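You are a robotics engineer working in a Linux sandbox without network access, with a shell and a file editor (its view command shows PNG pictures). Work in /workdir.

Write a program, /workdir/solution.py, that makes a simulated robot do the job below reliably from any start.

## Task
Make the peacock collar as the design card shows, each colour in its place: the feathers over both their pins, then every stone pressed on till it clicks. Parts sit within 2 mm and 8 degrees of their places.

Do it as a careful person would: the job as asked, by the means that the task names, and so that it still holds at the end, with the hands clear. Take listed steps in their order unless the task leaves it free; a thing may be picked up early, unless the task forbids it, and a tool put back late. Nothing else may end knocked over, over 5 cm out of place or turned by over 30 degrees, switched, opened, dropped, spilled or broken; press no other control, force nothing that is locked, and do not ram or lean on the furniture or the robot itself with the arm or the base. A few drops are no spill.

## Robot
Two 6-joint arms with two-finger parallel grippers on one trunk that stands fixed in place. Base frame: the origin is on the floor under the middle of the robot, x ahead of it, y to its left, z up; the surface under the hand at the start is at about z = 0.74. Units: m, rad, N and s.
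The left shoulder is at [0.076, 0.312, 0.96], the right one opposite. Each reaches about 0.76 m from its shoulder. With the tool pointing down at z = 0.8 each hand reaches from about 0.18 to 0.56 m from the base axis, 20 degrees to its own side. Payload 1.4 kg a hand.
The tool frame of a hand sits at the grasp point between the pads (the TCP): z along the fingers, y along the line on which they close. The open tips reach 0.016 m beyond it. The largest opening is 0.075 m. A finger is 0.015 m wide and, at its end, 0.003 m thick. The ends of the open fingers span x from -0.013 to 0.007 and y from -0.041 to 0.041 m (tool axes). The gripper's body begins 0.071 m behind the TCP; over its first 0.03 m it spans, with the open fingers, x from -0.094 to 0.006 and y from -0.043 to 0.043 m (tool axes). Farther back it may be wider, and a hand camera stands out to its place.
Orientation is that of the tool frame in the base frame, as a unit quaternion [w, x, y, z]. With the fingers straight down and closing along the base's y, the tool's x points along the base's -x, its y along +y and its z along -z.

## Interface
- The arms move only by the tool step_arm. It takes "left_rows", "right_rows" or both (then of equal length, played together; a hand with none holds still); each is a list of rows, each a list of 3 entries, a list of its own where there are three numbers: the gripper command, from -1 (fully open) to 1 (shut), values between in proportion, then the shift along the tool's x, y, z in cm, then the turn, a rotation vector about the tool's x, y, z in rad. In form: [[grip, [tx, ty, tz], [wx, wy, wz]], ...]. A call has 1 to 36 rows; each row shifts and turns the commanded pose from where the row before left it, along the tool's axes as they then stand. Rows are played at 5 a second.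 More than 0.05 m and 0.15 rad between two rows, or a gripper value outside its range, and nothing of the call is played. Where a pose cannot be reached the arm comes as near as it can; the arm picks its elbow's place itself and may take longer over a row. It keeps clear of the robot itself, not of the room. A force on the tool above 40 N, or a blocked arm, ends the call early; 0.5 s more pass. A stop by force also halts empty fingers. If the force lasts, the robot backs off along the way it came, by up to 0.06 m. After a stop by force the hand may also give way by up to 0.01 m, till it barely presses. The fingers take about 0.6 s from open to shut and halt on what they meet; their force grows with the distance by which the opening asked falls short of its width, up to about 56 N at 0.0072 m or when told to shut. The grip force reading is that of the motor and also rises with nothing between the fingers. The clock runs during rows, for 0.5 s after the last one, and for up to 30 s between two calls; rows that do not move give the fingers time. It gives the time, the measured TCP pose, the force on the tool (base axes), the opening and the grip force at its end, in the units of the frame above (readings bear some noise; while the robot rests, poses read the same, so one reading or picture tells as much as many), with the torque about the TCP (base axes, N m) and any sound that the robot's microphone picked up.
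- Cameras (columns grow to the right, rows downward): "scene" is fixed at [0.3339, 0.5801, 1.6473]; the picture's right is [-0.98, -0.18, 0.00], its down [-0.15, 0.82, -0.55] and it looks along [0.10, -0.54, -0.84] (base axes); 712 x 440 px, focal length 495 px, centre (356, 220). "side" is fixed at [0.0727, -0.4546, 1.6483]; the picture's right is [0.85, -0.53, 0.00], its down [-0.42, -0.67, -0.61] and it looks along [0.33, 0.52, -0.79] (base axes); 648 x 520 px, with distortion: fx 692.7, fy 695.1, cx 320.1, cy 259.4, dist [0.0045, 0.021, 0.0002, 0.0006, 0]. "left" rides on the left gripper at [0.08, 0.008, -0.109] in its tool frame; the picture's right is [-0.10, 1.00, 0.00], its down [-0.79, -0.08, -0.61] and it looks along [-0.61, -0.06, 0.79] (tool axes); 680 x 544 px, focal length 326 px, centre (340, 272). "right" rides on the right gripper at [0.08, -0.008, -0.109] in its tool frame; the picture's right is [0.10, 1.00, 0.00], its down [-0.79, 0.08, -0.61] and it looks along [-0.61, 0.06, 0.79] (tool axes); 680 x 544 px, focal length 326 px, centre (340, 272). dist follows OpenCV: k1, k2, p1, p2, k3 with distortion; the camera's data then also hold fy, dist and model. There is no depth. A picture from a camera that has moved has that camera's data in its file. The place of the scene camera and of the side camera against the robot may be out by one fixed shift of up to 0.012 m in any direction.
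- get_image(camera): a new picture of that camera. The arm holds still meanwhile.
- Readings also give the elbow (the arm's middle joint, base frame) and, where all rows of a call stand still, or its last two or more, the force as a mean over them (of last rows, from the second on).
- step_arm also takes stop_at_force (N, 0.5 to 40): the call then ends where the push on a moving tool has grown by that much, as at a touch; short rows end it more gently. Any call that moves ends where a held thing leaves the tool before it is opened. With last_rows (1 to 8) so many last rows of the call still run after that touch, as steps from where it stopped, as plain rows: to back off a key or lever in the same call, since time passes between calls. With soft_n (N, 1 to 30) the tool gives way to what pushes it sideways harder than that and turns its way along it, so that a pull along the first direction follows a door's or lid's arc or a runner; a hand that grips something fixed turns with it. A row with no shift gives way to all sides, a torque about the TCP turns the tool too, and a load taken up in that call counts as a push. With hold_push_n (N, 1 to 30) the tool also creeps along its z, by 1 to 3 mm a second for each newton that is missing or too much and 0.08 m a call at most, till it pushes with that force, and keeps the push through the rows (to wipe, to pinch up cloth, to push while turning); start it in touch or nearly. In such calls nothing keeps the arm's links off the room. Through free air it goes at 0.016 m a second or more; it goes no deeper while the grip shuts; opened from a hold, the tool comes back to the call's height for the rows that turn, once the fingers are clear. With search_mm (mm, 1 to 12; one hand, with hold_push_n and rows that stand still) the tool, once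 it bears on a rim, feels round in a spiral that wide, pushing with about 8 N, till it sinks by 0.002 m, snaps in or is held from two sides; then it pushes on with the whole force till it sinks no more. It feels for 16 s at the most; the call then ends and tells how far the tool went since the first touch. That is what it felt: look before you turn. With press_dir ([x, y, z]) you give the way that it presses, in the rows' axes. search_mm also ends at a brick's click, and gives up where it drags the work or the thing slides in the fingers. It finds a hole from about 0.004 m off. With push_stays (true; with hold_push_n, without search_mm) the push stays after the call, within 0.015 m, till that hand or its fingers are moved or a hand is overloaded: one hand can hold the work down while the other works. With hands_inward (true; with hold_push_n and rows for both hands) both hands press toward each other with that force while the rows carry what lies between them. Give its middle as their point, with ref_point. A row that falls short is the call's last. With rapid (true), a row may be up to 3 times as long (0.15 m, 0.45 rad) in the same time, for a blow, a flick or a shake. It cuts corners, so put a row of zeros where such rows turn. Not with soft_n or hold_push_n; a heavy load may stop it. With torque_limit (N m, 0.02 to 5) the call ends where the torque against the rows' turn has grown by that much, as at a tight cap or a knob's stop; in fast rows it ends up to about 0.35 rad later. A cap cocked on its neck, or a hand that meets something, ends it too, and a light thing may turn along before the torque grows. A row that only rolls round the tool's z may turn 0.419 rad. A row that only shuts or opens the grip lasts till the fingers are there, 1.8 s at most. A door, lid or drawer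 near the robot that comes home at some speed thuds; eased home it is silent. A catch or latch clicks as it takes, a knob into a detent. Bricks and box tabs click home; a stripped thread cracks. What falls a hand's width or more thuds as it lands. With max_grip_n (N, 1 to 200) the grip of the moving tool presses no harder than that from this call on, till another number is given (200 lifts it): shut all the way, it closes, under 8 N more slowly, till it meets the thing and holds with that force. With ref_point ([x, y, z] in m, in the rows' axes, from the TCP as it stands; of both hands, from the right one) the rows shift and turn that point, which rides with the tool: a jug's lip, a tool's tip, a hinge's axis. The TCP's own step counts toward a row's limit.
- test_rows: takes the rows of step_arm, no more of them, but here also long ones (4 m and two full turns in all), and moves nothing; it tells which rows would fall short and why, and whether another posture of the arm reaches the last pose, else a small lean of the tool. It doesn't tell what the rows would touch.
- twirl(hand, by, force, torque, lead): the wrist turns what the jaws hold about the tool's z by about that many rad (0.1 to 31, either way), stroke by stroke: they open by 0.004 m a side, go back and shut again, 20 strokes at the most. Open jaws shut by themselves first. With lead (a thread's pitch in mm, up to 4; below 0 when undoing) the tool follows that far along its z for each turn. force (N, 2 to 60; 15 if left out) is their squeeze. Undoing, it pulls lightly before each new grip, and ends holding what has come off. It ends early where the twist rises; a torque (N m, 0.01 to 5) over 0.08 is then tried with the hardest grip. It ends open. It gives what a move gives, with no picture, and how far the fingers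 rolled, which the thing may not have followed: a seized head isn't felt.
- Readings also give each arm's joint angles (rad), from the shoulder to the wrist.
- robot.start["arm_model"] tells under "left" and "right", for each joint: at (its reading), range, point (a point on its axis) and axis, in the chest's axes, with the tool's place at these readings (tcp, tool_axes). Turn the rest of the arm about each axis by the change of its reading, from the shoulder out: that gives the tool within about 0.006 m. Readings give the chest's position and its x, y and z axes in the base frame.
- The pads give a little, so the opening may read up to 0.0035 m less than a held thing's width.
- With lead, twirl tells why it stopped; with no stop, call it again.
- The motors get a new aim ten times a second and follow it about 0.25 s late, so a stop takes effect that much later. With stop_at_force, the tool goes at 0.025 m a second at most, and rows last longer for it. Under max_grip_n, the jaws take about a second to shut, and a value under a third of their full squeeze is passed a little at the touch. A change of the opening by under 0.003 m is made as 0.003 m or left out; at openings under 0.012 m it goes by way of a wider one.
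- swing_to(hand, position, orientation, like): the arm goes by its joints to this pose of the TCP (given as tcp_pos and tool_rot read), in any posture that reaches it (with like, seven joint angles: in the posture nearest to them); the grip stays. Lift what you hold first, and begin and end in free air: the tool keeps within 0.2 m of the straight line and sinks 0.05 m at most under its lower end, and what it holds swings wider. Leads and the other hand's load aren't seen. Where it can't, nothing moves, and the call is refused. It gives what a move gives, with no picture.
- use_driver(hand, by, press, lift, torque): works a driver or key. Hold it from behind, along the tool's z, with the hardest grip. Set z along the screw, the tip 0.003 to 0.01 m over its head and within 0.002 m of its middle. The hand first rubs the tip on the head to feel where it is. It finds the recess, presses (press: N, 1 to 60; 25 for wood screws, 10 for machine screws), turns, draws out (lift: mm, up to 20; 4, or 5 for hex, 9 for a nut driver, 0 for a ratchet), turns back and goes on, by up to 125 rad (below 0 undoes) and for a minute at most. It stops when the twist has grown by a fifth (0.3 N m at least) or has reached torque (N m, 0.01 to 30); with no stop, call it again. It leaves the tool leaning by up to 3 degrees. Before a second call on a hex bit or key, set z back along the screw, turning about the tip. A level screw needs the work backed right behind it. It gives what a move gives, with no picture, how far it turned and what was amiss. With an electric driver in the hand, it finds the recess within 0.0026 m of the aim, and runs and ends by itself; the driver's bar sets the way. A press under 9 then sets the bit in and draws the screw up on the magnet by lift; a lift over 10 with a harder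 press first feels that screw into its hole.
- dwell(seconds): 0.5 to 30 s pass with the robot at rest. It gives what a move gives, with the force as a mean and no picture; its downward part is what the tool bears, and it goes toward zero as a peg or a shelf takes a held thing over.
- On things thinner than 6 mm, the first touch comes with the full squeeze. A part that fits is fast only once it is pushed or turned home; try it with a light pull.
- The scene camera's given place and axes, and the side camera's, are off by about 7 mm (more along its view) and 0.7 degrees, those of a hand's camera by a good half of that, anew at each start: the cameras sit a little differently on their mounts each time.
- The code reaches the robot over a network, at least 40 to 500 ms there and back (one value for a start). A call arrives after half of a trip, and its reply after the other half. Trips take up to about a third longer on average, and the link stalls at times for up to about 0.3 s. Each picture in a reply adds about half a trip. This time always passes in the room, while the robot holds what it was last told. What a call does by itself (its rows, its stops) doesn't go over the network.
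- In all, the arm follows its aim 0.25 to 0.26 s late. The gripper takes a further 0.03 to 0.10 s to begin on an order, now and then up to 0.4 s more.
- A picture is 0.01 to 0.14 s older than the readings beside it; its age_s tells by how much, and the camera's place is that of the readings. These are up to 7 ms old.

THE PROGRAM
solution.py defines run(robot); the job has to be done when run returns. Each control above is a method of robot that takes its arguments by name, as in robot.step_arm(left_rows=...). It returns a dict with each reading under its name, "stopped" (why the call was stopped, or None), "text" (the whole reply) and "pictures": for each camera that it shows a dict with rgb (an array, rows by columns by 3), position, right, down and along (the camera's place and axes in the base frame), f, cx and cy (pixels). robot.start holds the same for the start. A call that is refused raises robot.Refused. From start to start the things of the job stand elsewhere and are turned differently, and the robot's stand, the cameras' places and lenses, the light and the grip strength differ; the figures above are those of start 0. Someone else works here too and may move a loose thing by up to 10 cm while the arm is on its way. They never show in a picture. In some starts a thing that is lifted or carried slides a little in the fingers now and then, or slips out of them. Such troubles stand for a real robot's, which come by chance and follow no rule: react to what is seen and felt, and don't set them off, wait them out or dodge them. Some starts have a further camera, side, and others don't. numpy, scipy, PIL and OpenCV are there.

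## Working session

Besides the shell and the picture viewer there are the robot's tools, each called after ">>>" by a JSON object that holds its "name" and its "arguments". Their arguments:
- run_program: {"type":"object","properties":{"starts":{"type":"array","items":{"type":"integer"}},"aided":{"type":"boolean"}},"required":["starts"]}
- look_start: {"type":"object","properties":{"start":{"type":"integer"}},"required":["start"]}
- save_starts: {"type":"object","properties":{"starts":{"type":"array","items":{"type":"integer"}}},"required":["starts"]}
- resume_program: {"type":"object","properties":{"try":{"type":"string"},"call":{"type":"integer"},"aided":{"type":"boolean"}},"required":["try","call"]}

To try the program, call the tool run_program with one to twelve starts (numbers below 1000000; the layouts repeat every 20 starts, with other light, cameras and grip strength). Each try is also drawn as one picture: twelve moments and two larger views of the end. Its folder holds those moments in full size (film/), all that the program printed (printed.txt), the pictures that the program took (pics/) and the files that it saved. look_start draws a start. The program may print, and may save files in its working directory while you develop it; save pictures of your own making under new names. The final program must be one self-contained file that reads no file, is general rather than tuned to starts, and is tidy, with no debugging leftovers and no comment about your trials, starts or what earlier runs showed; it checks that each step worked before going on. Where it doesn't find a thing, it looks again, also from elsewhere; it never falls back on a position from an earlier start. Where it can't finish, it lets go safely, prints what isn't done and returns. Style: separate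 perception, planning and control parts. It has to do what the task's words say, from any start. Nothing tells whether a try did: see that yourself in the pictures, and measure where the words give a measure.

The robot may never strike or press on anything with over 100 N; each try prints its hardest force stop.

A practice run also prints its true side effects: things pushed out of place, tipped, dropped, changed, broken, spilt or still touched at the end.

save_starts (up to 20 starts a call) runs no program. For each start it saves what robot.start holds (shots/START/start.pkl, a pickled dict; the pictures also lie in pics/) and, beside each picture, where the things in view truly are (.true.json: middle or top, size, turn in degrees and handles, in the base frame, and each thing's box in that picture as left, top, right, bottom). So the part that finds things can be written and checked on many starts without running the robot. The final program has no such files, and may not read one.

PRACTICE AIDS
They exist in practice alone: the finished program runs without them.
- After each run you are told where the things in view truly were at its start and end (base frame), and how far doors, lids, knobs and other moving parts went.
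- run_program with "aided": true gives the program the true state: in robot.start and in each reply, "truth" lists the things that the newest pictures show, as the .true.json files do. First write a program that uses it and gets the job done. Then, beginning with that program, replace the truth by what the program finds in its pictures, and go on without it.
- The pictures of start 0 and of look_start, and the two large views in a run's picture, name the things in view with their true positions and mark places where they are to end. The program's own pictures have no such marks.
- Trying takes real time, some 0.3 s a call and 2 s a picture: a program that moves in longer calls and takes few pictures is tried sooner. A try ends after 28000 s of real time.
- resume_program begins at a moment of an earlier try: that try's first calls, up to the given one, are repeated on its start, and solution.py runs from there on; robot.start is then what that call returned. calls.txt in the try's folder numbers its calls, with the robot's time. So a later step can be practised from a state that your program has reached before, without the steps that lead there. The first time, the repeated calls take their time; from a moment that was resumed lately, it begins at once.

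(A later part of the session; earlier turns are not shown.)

```bash
cd /workdir; cat src/b_see.py
```

```text
# ======================================================================================
# Perception
# ======================================================================================

HUES = {"orange": 18, "green": 110, "teal": 180, "blue": 231, "purple": 280}
# Mixes of red, green and blue that are higher on a thing than on what surrounds it.
CHANNELS = {"gold": (1, 0, -0.7), "bezel": (1, 0, -1), "red": (0.8, 0.2, 0),
            "dark": (-0.3, -0.5, -0.2), "orange": (1, -1.3, 0), "green": (-0.8, 1, -0.2),
            "teal": (-1, 0.6, 0.4), "blue": (-0.6, -0.4, 1), "purple": (0.3, -1, 0.7)}


class Picture:
    """A camera picture with its lens; poses named `seen` are in this camera's frame."""

    def __init__(self, shot, gains=(1, 1, 1)):
        self.rgb = shot["rgb"].astype(np.float32) * np.float32(gains)
        self.focal = shot["f"]
        self.centre = np.array([shot["cx"], shot["cy"]]) - 0.5
        axes = nearest_rotation(np.array([shot["right"], shot["down"], shot["along"]]).T)
        self.camera = pose(shot["position"], axes)
        self.hidden = np.zeros(self.rgb.shape[:2], np.uint8)
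        self._channels = {}

    def project(self, points):
        points = np.asarray(points)
        return points[..., :2] / np.maximum(points[..., 2:], 1e-3) * self.focal + self.centre

    def project_world(self, points):
        return self.project(apply(inverse(self.camera), points))

    def rays(self, pixels):
        flat = (np.asarray(pixels, float) - self.centre) / self.focal
        return np.concatenate([flat, np.ones(flat.shape[:-1] + (1,))], -1)

    def channel(self, name):
        if name not in self._channels:
            self._channels[name] = self.rgb @ np.float32(CHANNELS[name])
        return self._channels[name]

    def covered(self, polygons, margin=2):
        """The mask of hidden pixels with these outlines added."""
        mask = self.hidden.copy()
        for polygon in polygons:
            corners = [np.clip(polygon, -5000, 5000).round().astype(np.int32)]
            cv2.fillPoly(mask, corners, 1)
            cv2.polylines(mask, corners, True, 1, 2 * margin + 1)
        return mask

    def shows(self, pixels, mask=None, border=5):
        mask = self.hidden if mask is None else mask
        height, width = mask.shape
        u, v = np.moveaxis(np.clip(pixels, -1, 5000).round().astype(int), -1, 0)
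        inside = (u >= border) & (u < width - border) & (v >= border) & (v < height - border)
        return inside & (mask[np.clip(v, 0, height - 1), np.clip(u, 0, width - 1)] == 0)

    def colour_at(self, pixels, mask=None):
        """The median colour of those of these pixels that are in sight."""
        pixels = pixels[self.shows(pixels, mask)].round().astype(int)
        return np.median(self.rgb[pixels[:, 1], pixels[:, 0]], 0) if len(pixels) > 2 else None

    def top_view(self, middle, half_size, height, step):
        """The level plane at this height as seen from above: colours, validity, points."""
        x, y = (np.arange(-h, h, step) + m for m, h in zip(middle, half_size))
        points = np.stack(np.broadcast_arrays(x[None], y[:, None], height), -1)
        pixels = self.project_world(points).astype(np.float32)
        colours = cv2.remap(self.rgb, pixels[..., 0], pixels[..., 1], cv2.INTER_LINEAR)
        return colours, self.shows(pixels, border=1), points


def hue_and_saturation(rgb):
    hsv = cv2.cvtColor(np.float32(rgb).reshape(-1, 1, 3), cv2.COLOR_RGB2HSV).reshape(np.shape(rgb))
    return hsv[..., 0], hsv[..., 1]


def colour_masks(rgb):
    """For each colour of the kit, where the picture has it."""
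    hue, saturation = hue_and_saturation(rgb)
    lit = np.ptp(rgb, axis=-1) > 14
    spans = {"green": (70, 148, 0.25), "teal": (148, 205, 0.25), "blue": (205, 252, 0.25),
             "purple": (252, 320, 0.22), "orange": (4, 29, 0.62)}
    return {name: lit & (hue >= low) & (hue < high) & (saturation > least)
            for name, (low, high, least) in spans.items()}


def colour_name(rgb):
    if rgb is None:
        return None
    return next((name for name, mask in colour_masks(rgb[None]).items() if mask[0]), None)


# ---- fitting a known shape to the edges in a picture -----------------------------------

@dataclass
class Marks:
    """Points on a thing's contour, with the directions across and along it."""
    points: np.ndarray
    outward: np.ndarray
    along: np.ndarray
    channel: str
    line: bool = False      # a thin bright line rather than an edge
    sigma: float = 0.3      # pixels
    contrast: float = 3.0
    mask: np.ndarray = None  # what hides these marks, if it is more than the gripper


@dataclass
class Fit:
    seen: np.ndarray
    share: float            # of the marks in sight, those that lie on an edge
    count: int
    information: np.ndarray


def find_edges(picture, seen, marks, reach):
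    """Searches across each mark; gives the found pixels, the normals, which are in sight and
    which were found."""
    pixels = picture.project(apply(seen, marks.points))
    along = unit(picture.project(apply(seen, marks.points + 1e-4 * marks.along)) - pixels)
    outward = picture.project(apply(seen, marks.points + 1e-4 * marks.outward)) - pixels
    normals = along[:, ::-1] * (1, -1)
    normals *= np.where((normals * outward).sum(1) < 0, -1, 1)[:, None]
    steps = np.arange(-reach - 2.5, reach + 2.6, 0.25)
    samples = (pixels[:, None, None] + steps[:, None, None] * normals[:, None, None]
               + np.array([-0.8, 0, 0.8])[:, None] * along[:, None, None])
    profile = map_coordinates(picture.channel(marks.channel), [samples[..., 1], samples[..., 0]],
                              order=1, mode="nearest").mean(2)
    if marks.line:
        response = gaussian_filter1d(profile, 3, axis=1) - gaussian_filter1d(profile, 6, axis=1)
    else:
        response = -4 * gaussian_filter1d(profile, 2.5, axis=1, order=1)
    response, steps = response[:, 10:-10], steps[10:-10]
    peaks = np.zeros_like(response)
    peaks[:, 1:-1] = response[:, 1:-1] * (
        (response[:, 1:-1] >= response[:, :-2]) & (response[:, 1:-1] > response[:, 2:]))
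    best = np.clip((peaks * (1 - 0.5 * (steps / reach) ** 2)).argmax(1), 1, len(steps) - 2)
    rows = np.arange(len(best))
    before, top, after = (response[rows, best + k] for k in (-1, 0, 1))
    offset = steps[best] + 0.125 * (before - after) / np.minimum(before - 2 * top + after, -1e-6)
    found = pixels + np.clip(offset, -reach, reach)[:, None] * normals
    in_sight = picture.shows(pixels, marks.mask)
    return (found, normals, in_sight,
            in_sight & picture.shows(found, marks.mask) & (peaks[rows, best] > marks.contrast))


def pixel_slopes(picture, points):
    """How the pixels of these points (camera frame) move with the points."""
    slopes = np.zeros((len(points), 2, 3))
    slopes[:, 0, 0] = slopes[:, 1, 1] = 1
    slopes[:, :, 2] = -points[:, :2] / points[:, 2:]
    return slopes * (picture.focal / points[:, 2])[:, None, None]


def fit_shape(picture, guess, shape, spread, reaches):
    """Fits a pose to the picture. `shape(eye)` gives the marks seen from a point in the thing's
    frame; `spread` is how far the pose may lie from the guess (shift and turn, own axes)."""
    seen = guess
    stiffness = np.diag(1 / np.square(spread))
    for reach in reaches:
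        groups = shape(inverse(seen)[:3, 3])
        found, normals, in_sight, good = (np.concatenate(part) for part in zip(
            *(find_edges(picture, seen, marks, reach) for marks in groups)))
        points = np.concatenate([marks.points for marks in groups])[good]
        sigma = np.concatenate([np.full(len(marks.points), marks.sigma) for marks in groups])[good]
        found, normals = found[good], normals[good]
        for _ in range(4):
            in_camera = apply(seen, points)
            misses = ((found - picture.project(in_camera)) * normals).sum(1)
            pull = np.einsum("ni,nij->nj", normals, pixel_slopes(picture, in_camera)) @ seen[:3, :3]
            slopes = np.hstack([pull, np.cross(points, pull)])
            weights = 1 / (np.maximum(1.5 * sigma, reach / 4) ** 2 + misses ** 2)
            information = slopes.T @ (weights[:, None] * slopes)
            step = np.linalg.solve(
                information + stiffness, slopes.T @ (weights * misses)
                + stiffness @ difference(inverse(seen) @ guess, np.eye(4)))
            seen = seen @ pose(step[:3], step[3:])
    close = abs(misses) < 0.5 + sigma
    return Fit(seen, close.sum() / max(in_sight.sum(), 1), int(close.sum()), information)


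def ring_marks(radius, height, angles, channel, inward=False, middle=(0, 0, 0), **more):
    out = spokes(angles)
    return Marks(out * radius + height * UP + middle, -out if inward else out, np.cross(UP, out),
                 channel, **more)


# ---- the fingers -----------------------------------------------------------------------

def finger_edges(width, side):
    """A finger's inner and outer contour as the hand camera sees them, from the tip on."""
    return (np.c_[FINGER_EDGE[:, 0], np.full(len(FINGER_EDGE), side * width / 2), FINGER_EDGE[:, 1]],
            np.c_[np.full(len(FINGER_BACK), FINGER_FRONT), side * (width / 2 + FINGER_BACK[:, 0]),
                  FINGER_BACK[:, 1]])


def gripper_outlines(picture, mount, width):
    """What the gripper hides of the picture; `mount` is the camera in the tool frame."""
    shapes = [np.array([(7, -300, -57), (7, 300, -57), (7, 300, -130), (7, -300, -130)]) * MM]
    for side in (-1, 1):
        inner, outer = finger_edges(width, side)
        shapes.append(np.r_[inner[::-1], [(FINGER_FRONT, side * width / 2, FINGER_END)], outer])
    return [picture.project(apply(inverse(mount), shape)) for shape in shapes]


def measure_mount(picture, tool, width):
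    """The camera's true pose in the tool frame, from the fingers' contours; None if unclear."""
    given = inverse(tool) @ picture.camera
    points, outward, along = [], [], []
    for side in (-1, 1):
        inner, outer = finger_edges(width, side)
        corner = np.array([FINGER_FRONT, side * width / 2, FINGER_END])
        lines = [(np.r_[[corner], inner[:-1]], (0, -side, 0)), (outer[:-1], (0, side, 0)),
                 ((corner, outer[0]), (1, 0, 0))]
        for line, out in lines:
            for (a, b), part in itertools.product(zip(line, line[1:]), (0.2, 0.4, 0.6, 0.8)):
                points.append(a + part * (b - a) - given[:3, 3])
                outward.append(out)
                along.append(unit(b - a))
    marks = [Marks(np.array(points), np.array(outward), np.array(along), "dark")]
    fit = fit_shape(picture, pose(turn=given[:3, :3].T), lambda _eye: marks,
                    np.r_[[4 * MM] * 3, [0.3 * DEG] * 3], (16, 14, 12, 10, 8, 6, 5, 4, 3, 2, 2))
    return pose(given[:3, 3]) @ inverse(fit.seen) if fit.share > 0.85 else None


# ---- feathers and stones ---------------------------------------------------------------

@dataclass(frozen=True)
class Kind:
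    name: str               # "feather" or "stone"
    colour: str
    large: bool = False

    @property
    def is_feather(self):
        return self.name == "feather"

    @property
    def width(self):
        return 2 * (FEATHER_EDGES[self.large][:, 1].max() if self.is_feather else STONE_RADIUS)

    def __str__(self):
        return f"{'large ' * self.large}{self.colour} {self.name}"


def body_points(kind):
    """Points whose convex hull is the part."""
    if kind.is_feather:
        edge = np.c_[FEATHER_EDGES[kind.large], np.zeros(len(FEATHER_EDGES[kind.large]))]
        edge = np.r_[edge, edge * (1, -1, 1)]
        return np.r_[edge, edge + FEATHER_HEIGHT * UP]
    ring = spokes(np.arange(16) * np.pi / 8) * STONE_RADIUS
    return np.r_[ring, ring + BEZEL_HEIGHT * UP, 0.5 * ring + STONE_HEIGHT * UP]


def outline(picture, kind, seen):
    return cv2.convexHull(np.float32(picture.project(apply(seen, body_points(kind)))))[:, 0]


def feather_marks(kind):
    angles = np.arange(8, 353, 6) * DEG
    middle, along, across = EYE_OVALS[kind.large]
    oval = spokes(angles) * (along, across, 0) + (middle, 0, FEATHER_HEIGHT)
    out = unit(spokes(angles) * (across, along, 0))
    x = np.r_[np.arange(14, 30.5, 1), 38, 39, 40] * MM
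    quill = np.c_[x, 0 * x, 0 * x + FEATHER_HEIGHT]
    hole = np.r_[np.arange(25, 160, 22), np.arange(-25, -160, -22)] * DEG
    return [Marks(oval, out, np.cross(UP, out), "red", line=True, sigma=0.2),
            Marks(quill, 0 * quill + (0, 1, 0), 0 * quill + (1, 0, 0), "red", line=True, sigma=0.2),
            ring_marks(HOLE_RADIUS, FEATHER_HEIGHT, hole, "dark", middle=(HOLE_SPACING, 0, 0),
                       sigma=0.4)]


def stone_marks(colour, eye):
    facing = np.arctan2(eye[1], eye[0])
    across = spokes(facing + np.pi / 2)
    gem = np.array([GEM_RADIUS, GEM_RADIUS, STONE_HEIGHT - BEZEL_HEIGHT])
    sight = unit((eye - BEZEL_HEIGHT * UP) / gem)
    away = np.cross(across, sight)
    away *= np.sign(away[2])
    angles = np.linspace(-80, 80, 17)[:, None] * DEG
    horizon = np.cos(angles) * away + np.sin(angles) * across
    near_side = facing + np.linspace(-82, 82, 21) * DEG
    groups = [ring_marks(GEM_RADIUS, BEZEL_HEIGHT, near_side, colour, contrast=2),
              Marks(horizon * gem + BEZEL_HEIGHT * UP, unit(horizon / gem),
                    unit(np.cross(sight, horizon) * gem), colour, contrast=2, sigma=0.45)]
    if np.hypot(eye[0], eye[1]) > 0.35 * eye[2]:
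        groups.append(ring_marks(STONE_RADIUS, 0, near_side, "bezel", contrast=2))
    return groups


def face_points(kind):
    """Points on the plain coloured top of a part."""
    ring = spokes(np.arange(12) * np.pi / 6)
    if kind.is_feather:
        shaft = [(x * MM, y * MM, 0) for x in (16, 19, 22, 25, 28) for y in (-3.5, 3.5)]
        return np.r_[ring * 5.5 * MM, ring * 7 * MM, shaft] + FEATHER_HEIGHT * UP
    return np.r_[ring * 2.5 * MM + 10 * MM * UP, ring * 4.5 * MM + 9.4 * MM * UP]


def fit_part(picture, kind, guess, spread, reaches=(9, 7, 5, 4, 3, 2, 1.5), mask=None):
    """Fits a part near a guess; None unless both its shape and its colour are there."""
    def shape(eye):
        groups = feather_marks(kind) if kind.is_feather else stone_marks(kind.colour, eye)
        return [replace(marks, mask=mask) for marks in groups]

    fit = fit_shape(picture, guess, shape, spread, reaches)
    least_share, least_count = (0.78, 35) if kind.is_feather else (0.6, 20)
    if fit.share < least_share or fit.count < least_count:
        return None
    colour = picture.colour_at(picture.project(apply(fit.seen, face_points(kind))), mask)
    return fit if colour_name(colour) == kind.colour else None


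def lying_spread(height, tilt=0.7 * DEG):
    return np.array([10 * MM, 10 * MM, height, tilt, tilt, 20 * DEG])


def guess_parts(picture, middle, half_size):
    """Coloured patches that have the size of a part, as (kind, world pose) guesses."""
    step = 0.75 * MM
    colours, valid, points = picture.top_view(middle, half_size, REST_Z + FEATHER_HEIGHT, step)
    for colour, mask in colour_masks(cv2.GaussianBlur(colours, (0, 0), 0.8)).items():
        mask = np.uint8(mask & valid)
        if colour == "orange":
            mask = cv2.morphologyEx(mask, cv2.MORPH_OPEN, np.ones((5, 5), np.uint8))
        mask = cv2.morphologyEx(mask, cv2.MORPH_CLOSE, np.ones((5, 5), np.uint8))
        count, labels, stats, _ = cv2.connectedComponentsWithStats(mask)
        for label in range(1, count):
            area = stats[label, cv2.CC_STAT_AREA] * (step / MM) ** 2
            if not 50 < area < 3200:
                continue
            patch = points[labels == label]
            centre = patch.mean(0)
            if area < 420:
                sight = centre - picture.camera[:3, 3]
                foot = centre + sight * (2 * MM / sight[2]) - 8 * MM * UP
                yield Kind("stone", colour), level_pose(foot, 0)
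            elif area > 600:
                axis = np.linalg.eigh(np.cov(patch[:, :2].T))[1][:, 1]
                large = bool(area > 1500 and np.ptp(patch[:, :2] @ axis) > 73 * MM)
                for sign in (1, -1):
                    direction = np.r_[sign * axis, 0]
                    eye = centre - (1.5 if large else 6) * MM * direction - FEATHER_HEIGHT * UP
                    yield (Kind("feather", colour, large),
                           level_pose(eye, np.arctan2(direction[1], direction[0])))


def find_parts(picture, middle, half_size):
    """The parts that lie in this part of the table, as (kind, fit), the clearest first."""
    found = []
    for kind, guess in guess_parts(picture, middle, half_size):
        fit = fit_part(picture, kind, inverse(picture.camera) @ guess, lying_spread(4 * MM))
        if fit:
            found.append((kind, fit))
    parts = []
    for kind, fit in sorted(found, key=lambda part: -part[1].share):
        if all(np.linalg.norm(fit.seen[:3, 3] - other.seen[:3, 3]) > 16 * MM for _, other in parts):
            parts.append((kind, fit))
    return parts


# ---- the collar ------------------------------------------------------------------------

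def ray_half_width(radius):
    return 4.92 * MM + (radius - 80 * MM) * 0.0543


def collar_marks(eye):
    inner = np.arange(33, 328, 3) * DEG
    inner = inner[(spokes(inner) @ eye) > BAND_INNER - 0.1 * eye[2]]  # not behind the neck form
    gaps = (RAY_ANGLES[1:] + RAY_ANGLES[:-1])[:, None] / 2 + np.linspace(-5, 5, 5) * DEG
    outer = np.r_[gaps.ravel(), np.arange(33, 84, 3) * DEG, np.arange(-33, -84, -3) * DEG]
    points, outward = [], []
    for out in spokes(RAY_ANGLES):
        across = np.cross(UP, out)
        for radius, side in itertools.product(np.arange(77, 113, 2.5) * MM, (-1, 1)):
            points.append(radius * out + side * ray_half_width(radius) * across)
            outward.append(side * across - 0.0543 * out)
        points += [RAY_END * out + k * MM * across for k in (-1, 0, 1)]
        outward += [out] * 3
    return [ring_marks(BAND_INNER, 0, inner, "gold", inward=True),
            ring_marks(BAND_OUTER, 0, outer, "gold"),
            Marks(np.array(points), np.array(outward), np.cross(UP, outward), "gold")]


def fit_collar(picture, guess, seated, rough=False):
    """Fits the collar with the parts that sit on it, given as (kind, pose on the collar)."""
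    def fit_from(start, spread, reaches):
        outlines = [(kind, outline(picture, kind, start @ place)) for kind, place in seated]
        under_parts = picture.covered([line for _, line in outlines], margin=3)
        under_stones = picture.covered([line for kind, line in outlines if not kind.is_feather])
        feathers = [Marks(apply(place, marks.points[::2]), marks.outward[::2] @ place[:3, :3].T,
                          marks.along[::2] @ place[:3, :3].T, marks.channel, line=True, sigma=0.8,
                          mask=under_stones)
                    for kind, place in seated if kind.is_feather for marks in feather_marks(kind)[:2]]
        return fit_shape(picture, start, lambda eye: feathers + [
            replace(marks, mask=under_parts) for marks in collar_marks(eye)], spread, reaches)

    if rough:
        guess = fit_from(guess, np.r_[[20 * MM] * 3, [5 * DEG] * 3], (12, 10, 8, 6, 5, 4)).seen
    guess = fit_from(guess, np.r_[[5 * MM] * 3, [DEG] * 3], (8, 6, 4)).seen
    fit = fit_from(guess, np.r_[[5 * MM] * 3, [DEG] * 3], (3, 2, 2))
    return fit if fit.share > 0.78 and fit.count > 60 else None


def collar_pattern(step, yaw, seated):
    """A top view of the collar: positive on it, negative beside it, summing to nothing."""
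    axis = np.arange(-75, 76) * step
    x, y = np.meshgrid(axis, axis)
    radius, angle = np.hypot(x, y), np.arctan2(y, x) - yaw
    beside = abs(wrap(angle[..., None] - RAY_ANGLES)).min(-1) * radius
    on = (radius > BAND_INNER) & (radius < BAND_OUTER) & (abs(wrap(angle)) > 15 * DEG)
    on = np.uint8(on | (radius > BAND_INNER) & (radius < RAY_END) & (beside < ray_half_width(radius)))
    for kind, place in seated:
        corners = apply(pose(turn=(0, 0, yaw)) @ place, body_points(kind))[:, :2] / step + 75
        cv2.fillConvexPoly(on, cv2.convexHull(np.int32(corners.round())), 1)
    near = cv2.dilate(on, np.ones((7, 7), np.uint8)) - on
    return np.float32(on / on.sum() - near / near.sum())


def search_collar(picture, middle, half_size, seated):
    """Looks for the collar anywhere in this part of the table; gives a fit or None."""
    step = 2 * MM
    colours, valid, points = picture.top_view(middle, np.add(half_size, 75 * step), COLLAR_Z, step)
    vivid = np.maximum(colours @ np.float32(CHANNELS["gold"]), np.ptp(colours, axis=-1))
    vivid = np.float32(np.where(valid, np.clip(vivid, 0, 100), 50))
    scores, guesses = [], []
    for yaw in np.arange(-42, 43, 3) * DEG:
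        _, score, _, (u, v) = cv2.minMaxLoc(
            cv2.matchTemplate(vivid, collar_pattern(step, yaw, seated), cv2.TM_CCORR))
        scores.append(score)
        guesses.append(level_pose(points[v + 75, u + 75], yaw))
    fits = [fit_collar(picture, inverse(picture.camera) @ guess, seated, rough=True)
            for k, guess in enumerate(guesses) if scores[k] >= max(8, *scores[max(k - 2, 0):k + 3])]
    fits = [fit for fit in fits if fit and fit.share > 0.85 and fit.count > 150]
    return max(fits, key=lambda fit: fit.count, default=None)


# ---- the design card -------------------------------------------------------------------

def filled(mask):
    """The mask's patches with their holes filled, as a list of masks."""
    contours, _ = cv2.findContours(np.uint8(mask), cv2.RETR_EXTERNAL, cv2.CHAIN_APPROX_SIMPLE)
    contours = sorted(contours, key=cv2.contourArea, reverse=True)[:11]
    return [cv2.drawContours(np.zeros(mask.shape, np.uint8), [c], 0, 1, -1) for c in contours]


def read_design(picture):
    """The kinds that the card shows on the rays (feathers, then stones) and on the band, each in
    the order of the collar's angles; None if the drawing is not clear in this picture."""
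    brightness = picture.rgb.min(-1)
    paper = (brightness > 0.7 * np.percentile(brightness, 97)) & (picture.hidden == 0)
    card = filled(cv2.morphologyEx(np.uint8(paper), cv2.MORPH_CLOSE, np.ones((9, 9), np.uint8)))[0]
    cv2.fillConvexPoly(card, cv2.convexHull(cv2.findNonZero(card)), 1)
    inked = np.any(list(colour_masks(picture.rgb).values()), 0) & (card > 0)
    inked &= cv2.erode(picture.hidden, None) == 0
    patches = filled(cv2.morphologyEx(np.uint8(inked), cv2.MORPH_CLOSE, np.ones((3, 3), np.uint8)))
    patches = [np.argwhere(patch)[:, ::-1] for patch in patches]
    if len(patches) < 11 or not all(picture.shows(patch, border=2).all() for patch in patches):
        return None
    middles = np.array([patch.mean(0) for patch in patches])
    turn = np.arctan2(*(middles - middles.mean(0))[:, ::-1].T)
    opening = np.arctan2(*(middles[9:].mean(0) - middles.mean(0))[::-1])
    order = np.argsort((opening - turn) % (2 * np.pi))
    band = spokes(BAND_STUD_ANGLES) * BAND_STUD_RADIUS
    layout = np.r_[band[:1], spokes(RAY_ANGLES) * (STUD_RADIUS - 5 * MM), band[1:]]
    to_picture, _ = cv2.findHomography(layout[:, :2].copy(), middles[order])

    def pixels(points):
        return cv2.perspectiveTransform(points[None, :, :2].copy(), to_picture)[0]

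    if to_picture is None or np.linalg.norm(pixels(layout) - middles[order], axis=1).max() > 8:
        return None
    spot = spokes(np.arange(8) * np.pi / 4) * 2.5 * MM
    sizes = [len(patches[k]) / cv2.contourArea(np.float32(pixels(spot + middle)))
             for k, middle in zip(order[1:-1], layout[1:-1])]
    design = [Kind("feather", colour_name(picture.colour_at(pixels(spot + 88 * MM * out))),
                   large=bool(size > 1.22 * np.median(sizes)))
              for out, size in zip(spokes(RAY_ANGLES), sizes)]
    note("card sizes", np.array(sizes) / np.median(sizes) * 100)  # dev
    design += [Kind("stone", colour_name(picture.colour_at(pixels(spot + stud))))
               for stud in np.r_[spokes(RAY_ANGLES) * STUD_RADIUS, band]]
    return design if all(kind.colour for kind in design) else None
```

```bash
cd /workdir; cat src/c_model.py src/d_plan.py
```

```text
# ---- where the hand truly is -------------------------------------------------------------

ELBOW = 2  # its place among the six joints


class Chain:
    """An arm's six joints as the robot's own model gives them."""
    JOINTS = [0, 1, 3, 4, 5, 6]

    def __init__(self, start, hand):
        model = start["arm_model"][hand]
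        chest = pose(start["chest position"], nearest_rotation(np.transpose(start["chest axes"])))
        self.start, self.limits, points, axes = (
            np.array(model[key])[self.JOINTS] for key in ("at", "range", "point", "axis"))
        self.points, self.axes = apply(chest, points), unit(axes) @ chest[:3, :3].T
        self.tool = chest @ pose(model["tcp"], nearest_rotation(np.transpose(model["tool_axes"])))

    def forward(self, angles):
        """The tool's pose, and how it shifts and turns with each joint."""
        frame, axes, points = np.eye(4), [], []
        for point, axis, turn in zip(self.points, self.axes, angles - self.start):
            axes.append(frame[:3, :3] @ axis)
            points.append(apply(frame, point))
            turned = rotation(axis * turn)
            frame = frame @ pose(point - turned @ point, turned)
        frame = frame @ self.tool
        return frame, np.c_[np.cross(axes, frame[:3, 3] - np.array(points)), axes].T


class Calibration:
    """Learns from the hand camera how an arm differs from its readings: a Kalman filter over the
    joints' offsets and sag, the camera's mount, the collar's place, and the play that is new in
    each picture."""
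    OFFSET, SAG, MOUNT, COLLAR = slice(0, 6), slice(6, 12), slice(12, 18), slice(18, 22)
    PLAY, SHIFT = slice(22, 28), slice(28, 31)
    SPREAD = np.r_[[0.03] * 6, [0.05] * 6, [0.7 * MM] * 3, [0.3 * DEG] * 3, 0.1, 0.1, 2 * MM, 1,
                   [0.0015] * 6, [0.4 * MM] * 3]
    DRIFT = np.r_[[0.0002] * 6, [0] * 12, 0.3 * MM, 0.3 * MM, 0, 0.002, [0] * 9]
    HAND_MASS_AT = np.array([-0.044, 0, -0.12])

    def __init__(self, chain, mount):
        self.chain, self.mount = chain, mount
        self.state = np.zeros(len(self.SPREAD))
        self.state[self.COLLAR][2] = COLLAR_Z
        self.covariance = np.diag(self.SPREAD ** 2)

    @property
    def collar(self):
        return self._collar(self.state)

    @property
    def rest_height(self):
        return self.state[self.COLLAR][2] + REST_Z - COLLAR_Z

    def _collar(self, state):
        return level_pose(state[self.COLLAR][:3], state[self.COLLAR][3])

    def _tool(self, angles, state):
        frame, slopes = self.chain.forward(angles)
        load = slopes[2] + np.cross(slopes[3:].T, frame[:3, :3] @ self.HAND_MASS_AT)[:, 2]
        frame, slopes = self.chain.forward(
            angles + state[self.OFFSET] + state[self.PLAY] - state[self.SAG] * load)
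        mount = pose(state[self.MOUNT][:3], state[self.MOUNT][3:])
        return shifted(frame @ mount, state[self.SHIFT]), slopes

    def tool(self, angles):
        return self._tool(angles, self.state)[0]

    def solve(self, target, near, margin=0.04):
        """The readings at which the tool truly is at this pose; None if out of reach."""
        angles = np.array(near)
        low, high = self.chain.limits.T
        for _ in range(30):
            frame, slopes = self._tool(angles, self.state)
            step = np.linalg.solve(slopes, difference(target, frame))
            angles += step * min(1, 0.4 / max(abs(step).max(), 1e-9))
            angles[ELBOW] = max(angles[ELBOW], 0.42)  # keeps it bent the same way
            if abs(step).max() < 1e-4:
                return angles if np.all((angles > low + margin) & (angles < high - margin)) else None
        return None

    def _forget(self, indices, values):
        self.state[indices] = values
        self.covariance[indices] = self.covariance[:, indices] = 0
        self.covariance[indices, indices] = self.SPREAD[indices] ** 2

    def restart_collar(self, collar):
        """Takes the collar to be somewhere near this pose, whatever was known before."""
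        self._forget(self.COLLAR.start + np.array([0, 1, 3]), (*collar[:2, 3], yaw_of(collar)))

    def learn(self, angles, collar, resting):
        """Takes in one picture: the collar's fit, and (kind, fit) of parts that lie on rests."""
        def doubt(fit, shift, turn):
            return (4 * np.linalg.inv(fit.information + 1e-3 * np.eye(6))
                    + np.diag([shift ** 2] * 3 + [turn ** 2] * 3))

        def misses(state):
            camera = self._tool(angles, state)[0] @ self.mount
            rows = [difference(inverse(self._collar(state)) @ camera @ collar.seen,
                               np.eye(4))] if collar else []
            for _, fit in resting:
                part = camera @ fit.seen
                rows.append([part[2, 3] - state[self.COLLAR][2] - REST_Z + COLLAR_Z, *part[2, 1::-1]])
            return np.concatenate(rows)

        doubts = [doubt(collar, 0.1 * MM, 0.05 * DEG)] if collar else []
        for kind, fit in resting:
            least = (0.4 * MM, 0.2 * DEG) if kind.is_feather else (1.2 * MM, 1)
            doubts.append(np.diag(np.diag(doubt(fit, *least))[2:5]))
        if not doubts:
            return
        self._forget(np.arange(self.PLAY.start, self.SHIFT.stop), 0)
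        prior, covariance = self.state, self.covariance + np.diag(self.DRIFT ** 2)
        for _ in range(4):
            here = misses(self.state)
            slopes = np.transpose([(misses(self.state + step) - here) / 1e-6
                                   for step in 1e-6 * np.eye(len(prior))])
            gain = covariance @ slopes.T @ np.linalg.inv(
                slopes @ covariance @ slopes.T + block_diag(*doubts))
            before, self.state = self.state, prior - gain @ (here + slopes @ (prior - self.state))
            if abs(self.state - before).max() < 0.005:
                break
        covariance = covariance - gain @ slopes @ covariance
        self.covariance = (covariance + covariance.T) / 2


# ======================================================================================
# Planning
# ======================================================================================

CARRY_Z = 0.787     # a carried part's underside, clear of the studs and of stones on them
CLEAR_Z = 0.812     # the empty hand's tool point


class Unreachable(Exception):
    pass


@dataclass(eq=False)
class Slot:
    """A place on the collar and what the card shows there."""
    name: str
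    kind: Kind
    place: np.ndarray       # in the collar's frame
    stud: float             # how far its stud stands up
    filled: bool = False
    tries: int = 0

    def __str__(self):
        return f"{self.kind} on {self.name}"


@dataclass(eq=False)
class Part:
    """A loose part, as last seen."""
    kind: Kind
    pose: np.ndarray


def slots_of(design):
    rays = [(f"ray {k + 1}", level_pose(STUD_RADIUS * spokes(angle), angle + np.pi))
            for k, angle in enumerate(RAY_ANGLES)]
    places = [(name, place, STUD_HEIGHT) for name, place in rays]
    places += [(name, shifted(place, FEATHER_HEIGHT * UP), STUD_HEIGHT - FEATHER_HEIGHT)
               for name, place in rays]
    places += [(f"the band's {side} stud", pose(BAND_STUD_RADIUS * spokes(angle)), BAND_STUD_HEIGHT)
               for side, angle in zip(HANDS, BAND_STUD_ANGLES)]
    return [Slot(name, kind, place, stud) for kind, (name, place, stud) in zip(design, places)]


def match(slots, parts, collar):
    """Pairs of a slot and a part of its kind, with the shortest ways in all."""
    ways = np.array([[np.linalg.norm((collar @ slot.place - part.pose)[:3, 3]) ** 2
                      + 100 * (part.kind != slot.kind) for part in parts] for slot in slots])
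    pairs = zip(*linear_sum_assignment(ways.reshape(len(slots), len(parts))))
    return [(slots[i], parts[j]) for i, j in pairs if slots[i].kind == parts[j].kind]


def tool_axes(yaw, pitch):
    """Fingers down and leaning forward by `pitch`, with the camera looking along `yaw`."""
    return rotation((0, 0, yaw)) @ rotation((0, -pitch, 0)) @ np.diag([-1.0, 1, -1])


def grasp_pose(kind, pitch):
    """The tool in the part's frame. A feather is taken where it is widest; a stone so high on
    its rim that the fingers stay off the feather below it."""
    behind = (5 - 4 * pitch) * MM
    corner = (FEATHER_WAIST - behind, 0, 0) if kind.is_feather else (-behind, 0, 2.4 * MM)
    axes = tool_axes(0, pitch)
    return pose(corner - axes @ (FINGER_FRONT, 0, FINGER_END), axes)


def facing(calibration, kind, frame):
    """A part's frame to work in: a round stone's is turned away from the arm's shoulder."""
    if kind.is_feather:
        return frame
    x, y, _ = frame[:3, :3].T @ (frame[:3, 3] - calibration.chain.points[0])
    return frame @ pose(turn=(0, 0, np.arctan2(y, x)))


def elbow_bend(calibration, target):
    """How far the elbow is still bent at this pose and above it; 0 if out of reach."""
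    bends = []
    for height in (0, 0.045):
        angles = calibration.solve(shifted(target, height * UP), calibration.chain.start, 0.08)
        bends.append(0 if angles is None else angles[ELBOW])
    return min(bends)


def plan_grasp(calibration, kind, frames):
    """The most upright grasp with which the arm reaches a part in all these frames, or None."""
    for bend, most in ((0.9, 0.25), (0.75, 0.4), (0.62, 0.55), (0.5, 0.7)):
        for pitch in np.arange(0.1, most + 0.01, 0.05):
            grasp = grasp_pose(kind, pitch)
            if all(elbow_bend(calibration, facing(calibration, kind, frame) @ grasp) > bend
                   for frame in frames):
                return grasp
    return None


def viewpoint(calibration, aim, distance, yaw=0.0, pitch=0.1):
    """A pose in reach from which the camera has `aim` clear of the fingers."""
    spot = calibration.mount[:3, 3] + distance * np.array([-np.sin(0.26), 0, np.cos(0.26)])
    for lean in np.arange(pitch, 1.0, 0.1):
        axes = tool_axes(yaw, lean)
        target = pose(aim - axes @ spot, axes)
        if target[2, 3] > CLEAR_Z and elbow_bend(calibration, target) > 0.8:
            return target
    raise Unreachable(f"no view of {np.round(aim, 2)}")
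```

```bash
cd /workdir; cat src/e_control.py; cat tmp/dev.py
```

```text
# ======================================================================================
# Control
# ======================================================================================

class Interrupted(Exception):
    """A move ended early: the hand met something or lost what it held."""


class Arm:
    """One arm with its gripper and camera.

    The joints trail their commands by their friction. So each joint is commanded ahead by its
    lag, and each move ends with a run-up that has all joints going a known way."""
    LAG = np.array([3.5, 16, 7.5, 13, 7, 6]) * 1e-3
    RUN_UP = np.array([12, 8, 8, 12, 18, 18]) * 1e-3
    STIFFNESS = np.array([80, 80, 80, 10, 10, 10])  # N m / rad
    UPRIGHT_JOINTS = [0, 4, 5]                       # those that a descent hardly turns

    def __init__(self, robot, hand):
        self.robot, self.hand, self.reply = robot, hand, robot.start
        self.side = 1 if hand == "left" else -1
        self.chain = Chain(robot.start, hand)
        self.command, self.opening = self.chain.start.copy(), FULL_OPENING
        self.heading = np.ones(6)
        self.lags = {1: self.LAG.copy(), -1: self.LAG.copy()}
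        self.landings = {1: np.zeros(6), -1: np.zeros(6)}  # how often each lag was measured
        self.clicked = False
        self.calibration = None

    # ---- readings ----

    @property
    def angles(self):
        return np.array(self.reply[f"{self.hand}_joint angles"])[Chain.JOINTS]

    @property
    def width(self):
        return self.reply[f"{self.hand}_gripper_width"]

    @property
    def push(self):
        return np.linalg.norm(self.reply[f"{self.hand}_ft_force"])

    @property
    def tool(self):
        return self.calibration.tool(self.angles)

    @property
    def camera(self):
        return self.tool @ self.calibration.mount

    def holds(self, kind):
        return abs(self.width + MM - kind.width) < 4 * MM

    def snapshot(self):
        return Picture(self.robot.get_image(camera=self.hand)["pictures"][self.hand])

    def look(self):
        picture = self.snapshot()
        picture.camera = self.camera
        picture.hidden = picture.covered(
            gripper_outlines(picture, self.calibration.mount, self.width))
        return picture

    # ---- paths ----

    def solve(self, target, near):
        angles = self.calibration.solve(target, near)
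        if angles is None:
            raise Unreachable(f"the {self.hand} hand does not reach {target[:3, 3].round(3)}")
        return angles

    def line(self, begin, target, step=0.03):
        """A joint path that takes the tool straight from the readings `begin` to a pose."""
        frame, path = self.calibration.tool(begin), [begin]
        change = difference(target, frame)
        count = 1 + int(max(np.linalg.norm(change[:3]) / step, np.linalg.norm(change[3:]) / 0.12))
        for part in np.linspace(0, 1, count + 1)[1:]:
            path.append(self.solve(pose(frame[:3, 3] + part * change[:3],
                                        rotation(part * change[3:]) @ frame[:3, :3]), path[-1]))
        return path[1:]

    def crossing(self, begin, target):
        """Like a line; where that would leave the arm's reach, the joints go evenly instead."""
        try:
            return self.line(begin, target)
        except Unreachable:
            end = self.solve(target, begin)
            path = np.linspace(begin, end, 2 + int(abs(end - begin).max() / 0.08))[1:]
            lowest = min(self.calibration.tool(begin)[2, 3], target[2, 3], CLEAR_Z)
            if min(self.calibration.tool(angles)[2, 3] for angles in path) < lowest - 4 * MM:
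                raise
            return list(path)

    def landing(self, target, height):
        """A joint path with a run-up, then straight down onto a pose from this far above it."""
        above = self.solve(shifted(target, height * UP), self.angles)
        path = np.array([above] + self.line(above, target, step=0.008))
        path[:, self.UPRIGHT_JOINTS] = path[-1, self.UPRIGHT_JOINTS]
        heading = np.where(path[-1] < path[0], -1, 1)
        return [path[0] - heading * (self.RUN_UP + 2e-3), path[0] - heading * self.RUN_UP, *path]

    # ---- moves ----

    def play(self, commands):
        """Plays joint commands as rows of the tool."""
        grip = float(np.clip(1 - 2 * self.opening / FULL_OPENING, -1, 1))
        rows, frame = [], self.chain.forward(self.command)[0]
        for command in commands:
            change = difference(self.chain.forward(command)[0], frame)
            count = 1 + int(max(np.linalg.norm(change[:3]) / 0.044, np.linalg.norm(change[3:]) / 0.135))
            for angles in np.linspace(self.command, command, count + 1)[1:]:
                following = self.chain.forward(angles)[0]
                step = difference(inverse(frame) @ following, np.eye(4))
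                rows.append([grip, (100 * step[:3]).tolist(), step[3:].tolist()])
                frame = following
            self.command = command
        for first in range(0, len(rows), 36):
            self.reply = self.robot.step_arm(**{f"{self.hand}_rows": rows[first:first + 36]})
            self.clicked |= any(word in str(self.reply.get("heard")) for word in ("snap", "click"))
            if self.reply.get("heard"): note("  HEARD", self.reply["heard"])  # dev
            if self.reply["stopped"] or "out of reach" in self.reply["text"]:
                reason = self.reply["stopped"] or "out of reach"
                note("STOP", self.reply["stopped"], self.reply["text"][:60], self.reply["text"][-300:])  # dev
                self.synchronise()
                raise Interrupted(reason)

    def synchronise(self):
        """After a call that was cut short: commands the arm to where it is."""
        self.command = self.angles
        frame = self.chain.forward(self.command)[0]
        x, y, z, w = Rotation.from_matrix(frame[:3, :3]).as_quat().tolist()
        self.reply = self.robot.swing_to(hand=self.hand, position=frame[:3, 3].tolist(),
                                         orientation=[w, x, y, z],
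                                         like=np.insert(self.command, 2, 0).tolist())

    def lag(self):
        return np.where(self.heading > 0, self.lags[1], -self.lags[-1])

    def follow(self, path):
        """Takes the joints' readings along this path."""
        commands, before = [], self.angles
        for angles in path:
            self.heading = np.where(abs(angles - before) > 1e-3, np.sign(angles - before), self.heading)
            commands.append(angles + self.lag())
            before = angles
        self.play(commands + commands[-1:])

    def move(self, target, clearance=0.0, height=0.012, touching=False):
        """Goes to a pose from above; on the way there the tool stays over `clearance`."""
        landing = self.landing(target, height)
        path, here, there = [self.angles], self.tool, self.calibration.tool(landing[0])
        level = max(there[2, 3], clearance)
        rise = min(level, CLEAR_Z + 0.02) - here[2, 3]
        if rise > 3 * MM:
            path += self.line(path[-1], shifted(here, rise * UP), step=0.015)
        path += self.crossing(path[-1], shifted(there, (level - there[2, 3]) * UP))
        if level > there[2, 3] + 3 * MM:
            path += self.line(path[-1], there, step=0.02)
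        self.follow(path[1:-1] + landing)
        note("  move", self.hand, "dq", (self.angles - landing[-1]) * 1e3, "dx", difference(self.tool, target)[:3] * 1e3, "lag", self.lag() * 1e3, "F", round(self.push, 1))  # dev
        keep(dq=self.angles - landing[-1], q=landing[-1], lag=self.lag(), touching=touching, hand=self.hand, travel=landing[-1] - landing[2])  # dev
        if not touching:
            self.learn_lags()

    def learn_lags(self):
        trailing = self.heading * (self.command - self.angles)
        for sign, lags in self.lags.items():
            self.landings[sign] += self.heading == sign
            gain = (self.heading == sign) / np.minimum(2 + self.landings[sign], 8)
            lags += gain * np.clip(trailing - lags, -0.008, 0.008)

    def lift(self, height):
        self.follow(self.line(self.angles, shifted(self.tool, height * UP), step=0.01))

    def set_fingers(self, opening):
        self.opening = opening
        self.play([self.command])

    def relax(self):
        """Stops pushing, without moving away."""
        self.play([self.angles])

    def press(self, most):
        """Pushes straight down, harder step by step, till something clicks; gives whether so."""
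        angles = self.angles
        lever = -self.chain.forward(angles)[1][2]
        for force in np.arange(12, most + 1, 6):
            if self.clicked or self.push > most - 2:
                break
            command = angles + force * lever / self.STIFFNESS
            self.play([(self.command + command) / 2, command, command])
            note("  press", force, self.reply[f"{self.hand}_ft_force"], (self.angles - angles) * 1e3, difference(self.tool, self.calibration.tool(angles))[:3] * 1e3)  # dev
        self.relax()
        return self.clicked

    def park(self):
        self.opening = FULL_OPENING
        self.move(pose((0.22, 0.47 * self.side, 0.95), tool_axes(0.6 * self.side, 0.1)), CLEAR_Z)


# ---- dev ----
import pickle as _pickle, time as _time, traceback as _tb
np.set_printoptions(suppress=True, linewidth=200, precision=1)
_LOG = []
_F = None
def note(*a):
    global _F
    if _F is None: _F = open('notes.txt', 'w')
    print('[%d]' % len(_LOG), *a, file=_F, flush=True)
def keep(**k): _LOG[-1].setdefault('keep', {}).update(k)
class _Proxy:
    def __init__(s, r): s._r = r; s.start = r.start; s.Refused = r.Refused
    def __getattr__(s, n):
        f = getattr(s._r, n)
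        def call(**k):
            r = f(**k); _LOG.append(dict(name=n, args=k, r={a: b for a, b in r.items() if a != 'pictures'}))
            if r.get('pictures'): _LOG[-1]['pic'] = {c: {a: b for a, b in p.items() if a != 'rgb'} for c, p in r['pictures'].items()}
            return r
        return call
_run = run
def run(robot):
    try: _run(_Proxy(robot))
    except Exception: note(_tb.format_exc()); print(_tb.format_exc()[-600:])
    finally: _pickle.dump(_LOG, open('log.pkl', 'wb'))
def rel(a, b):
    d = difference(inverse(a) @ b, np.eye(4)); return np.r_[d[:3] / MM, d[3:] / DEG]
```

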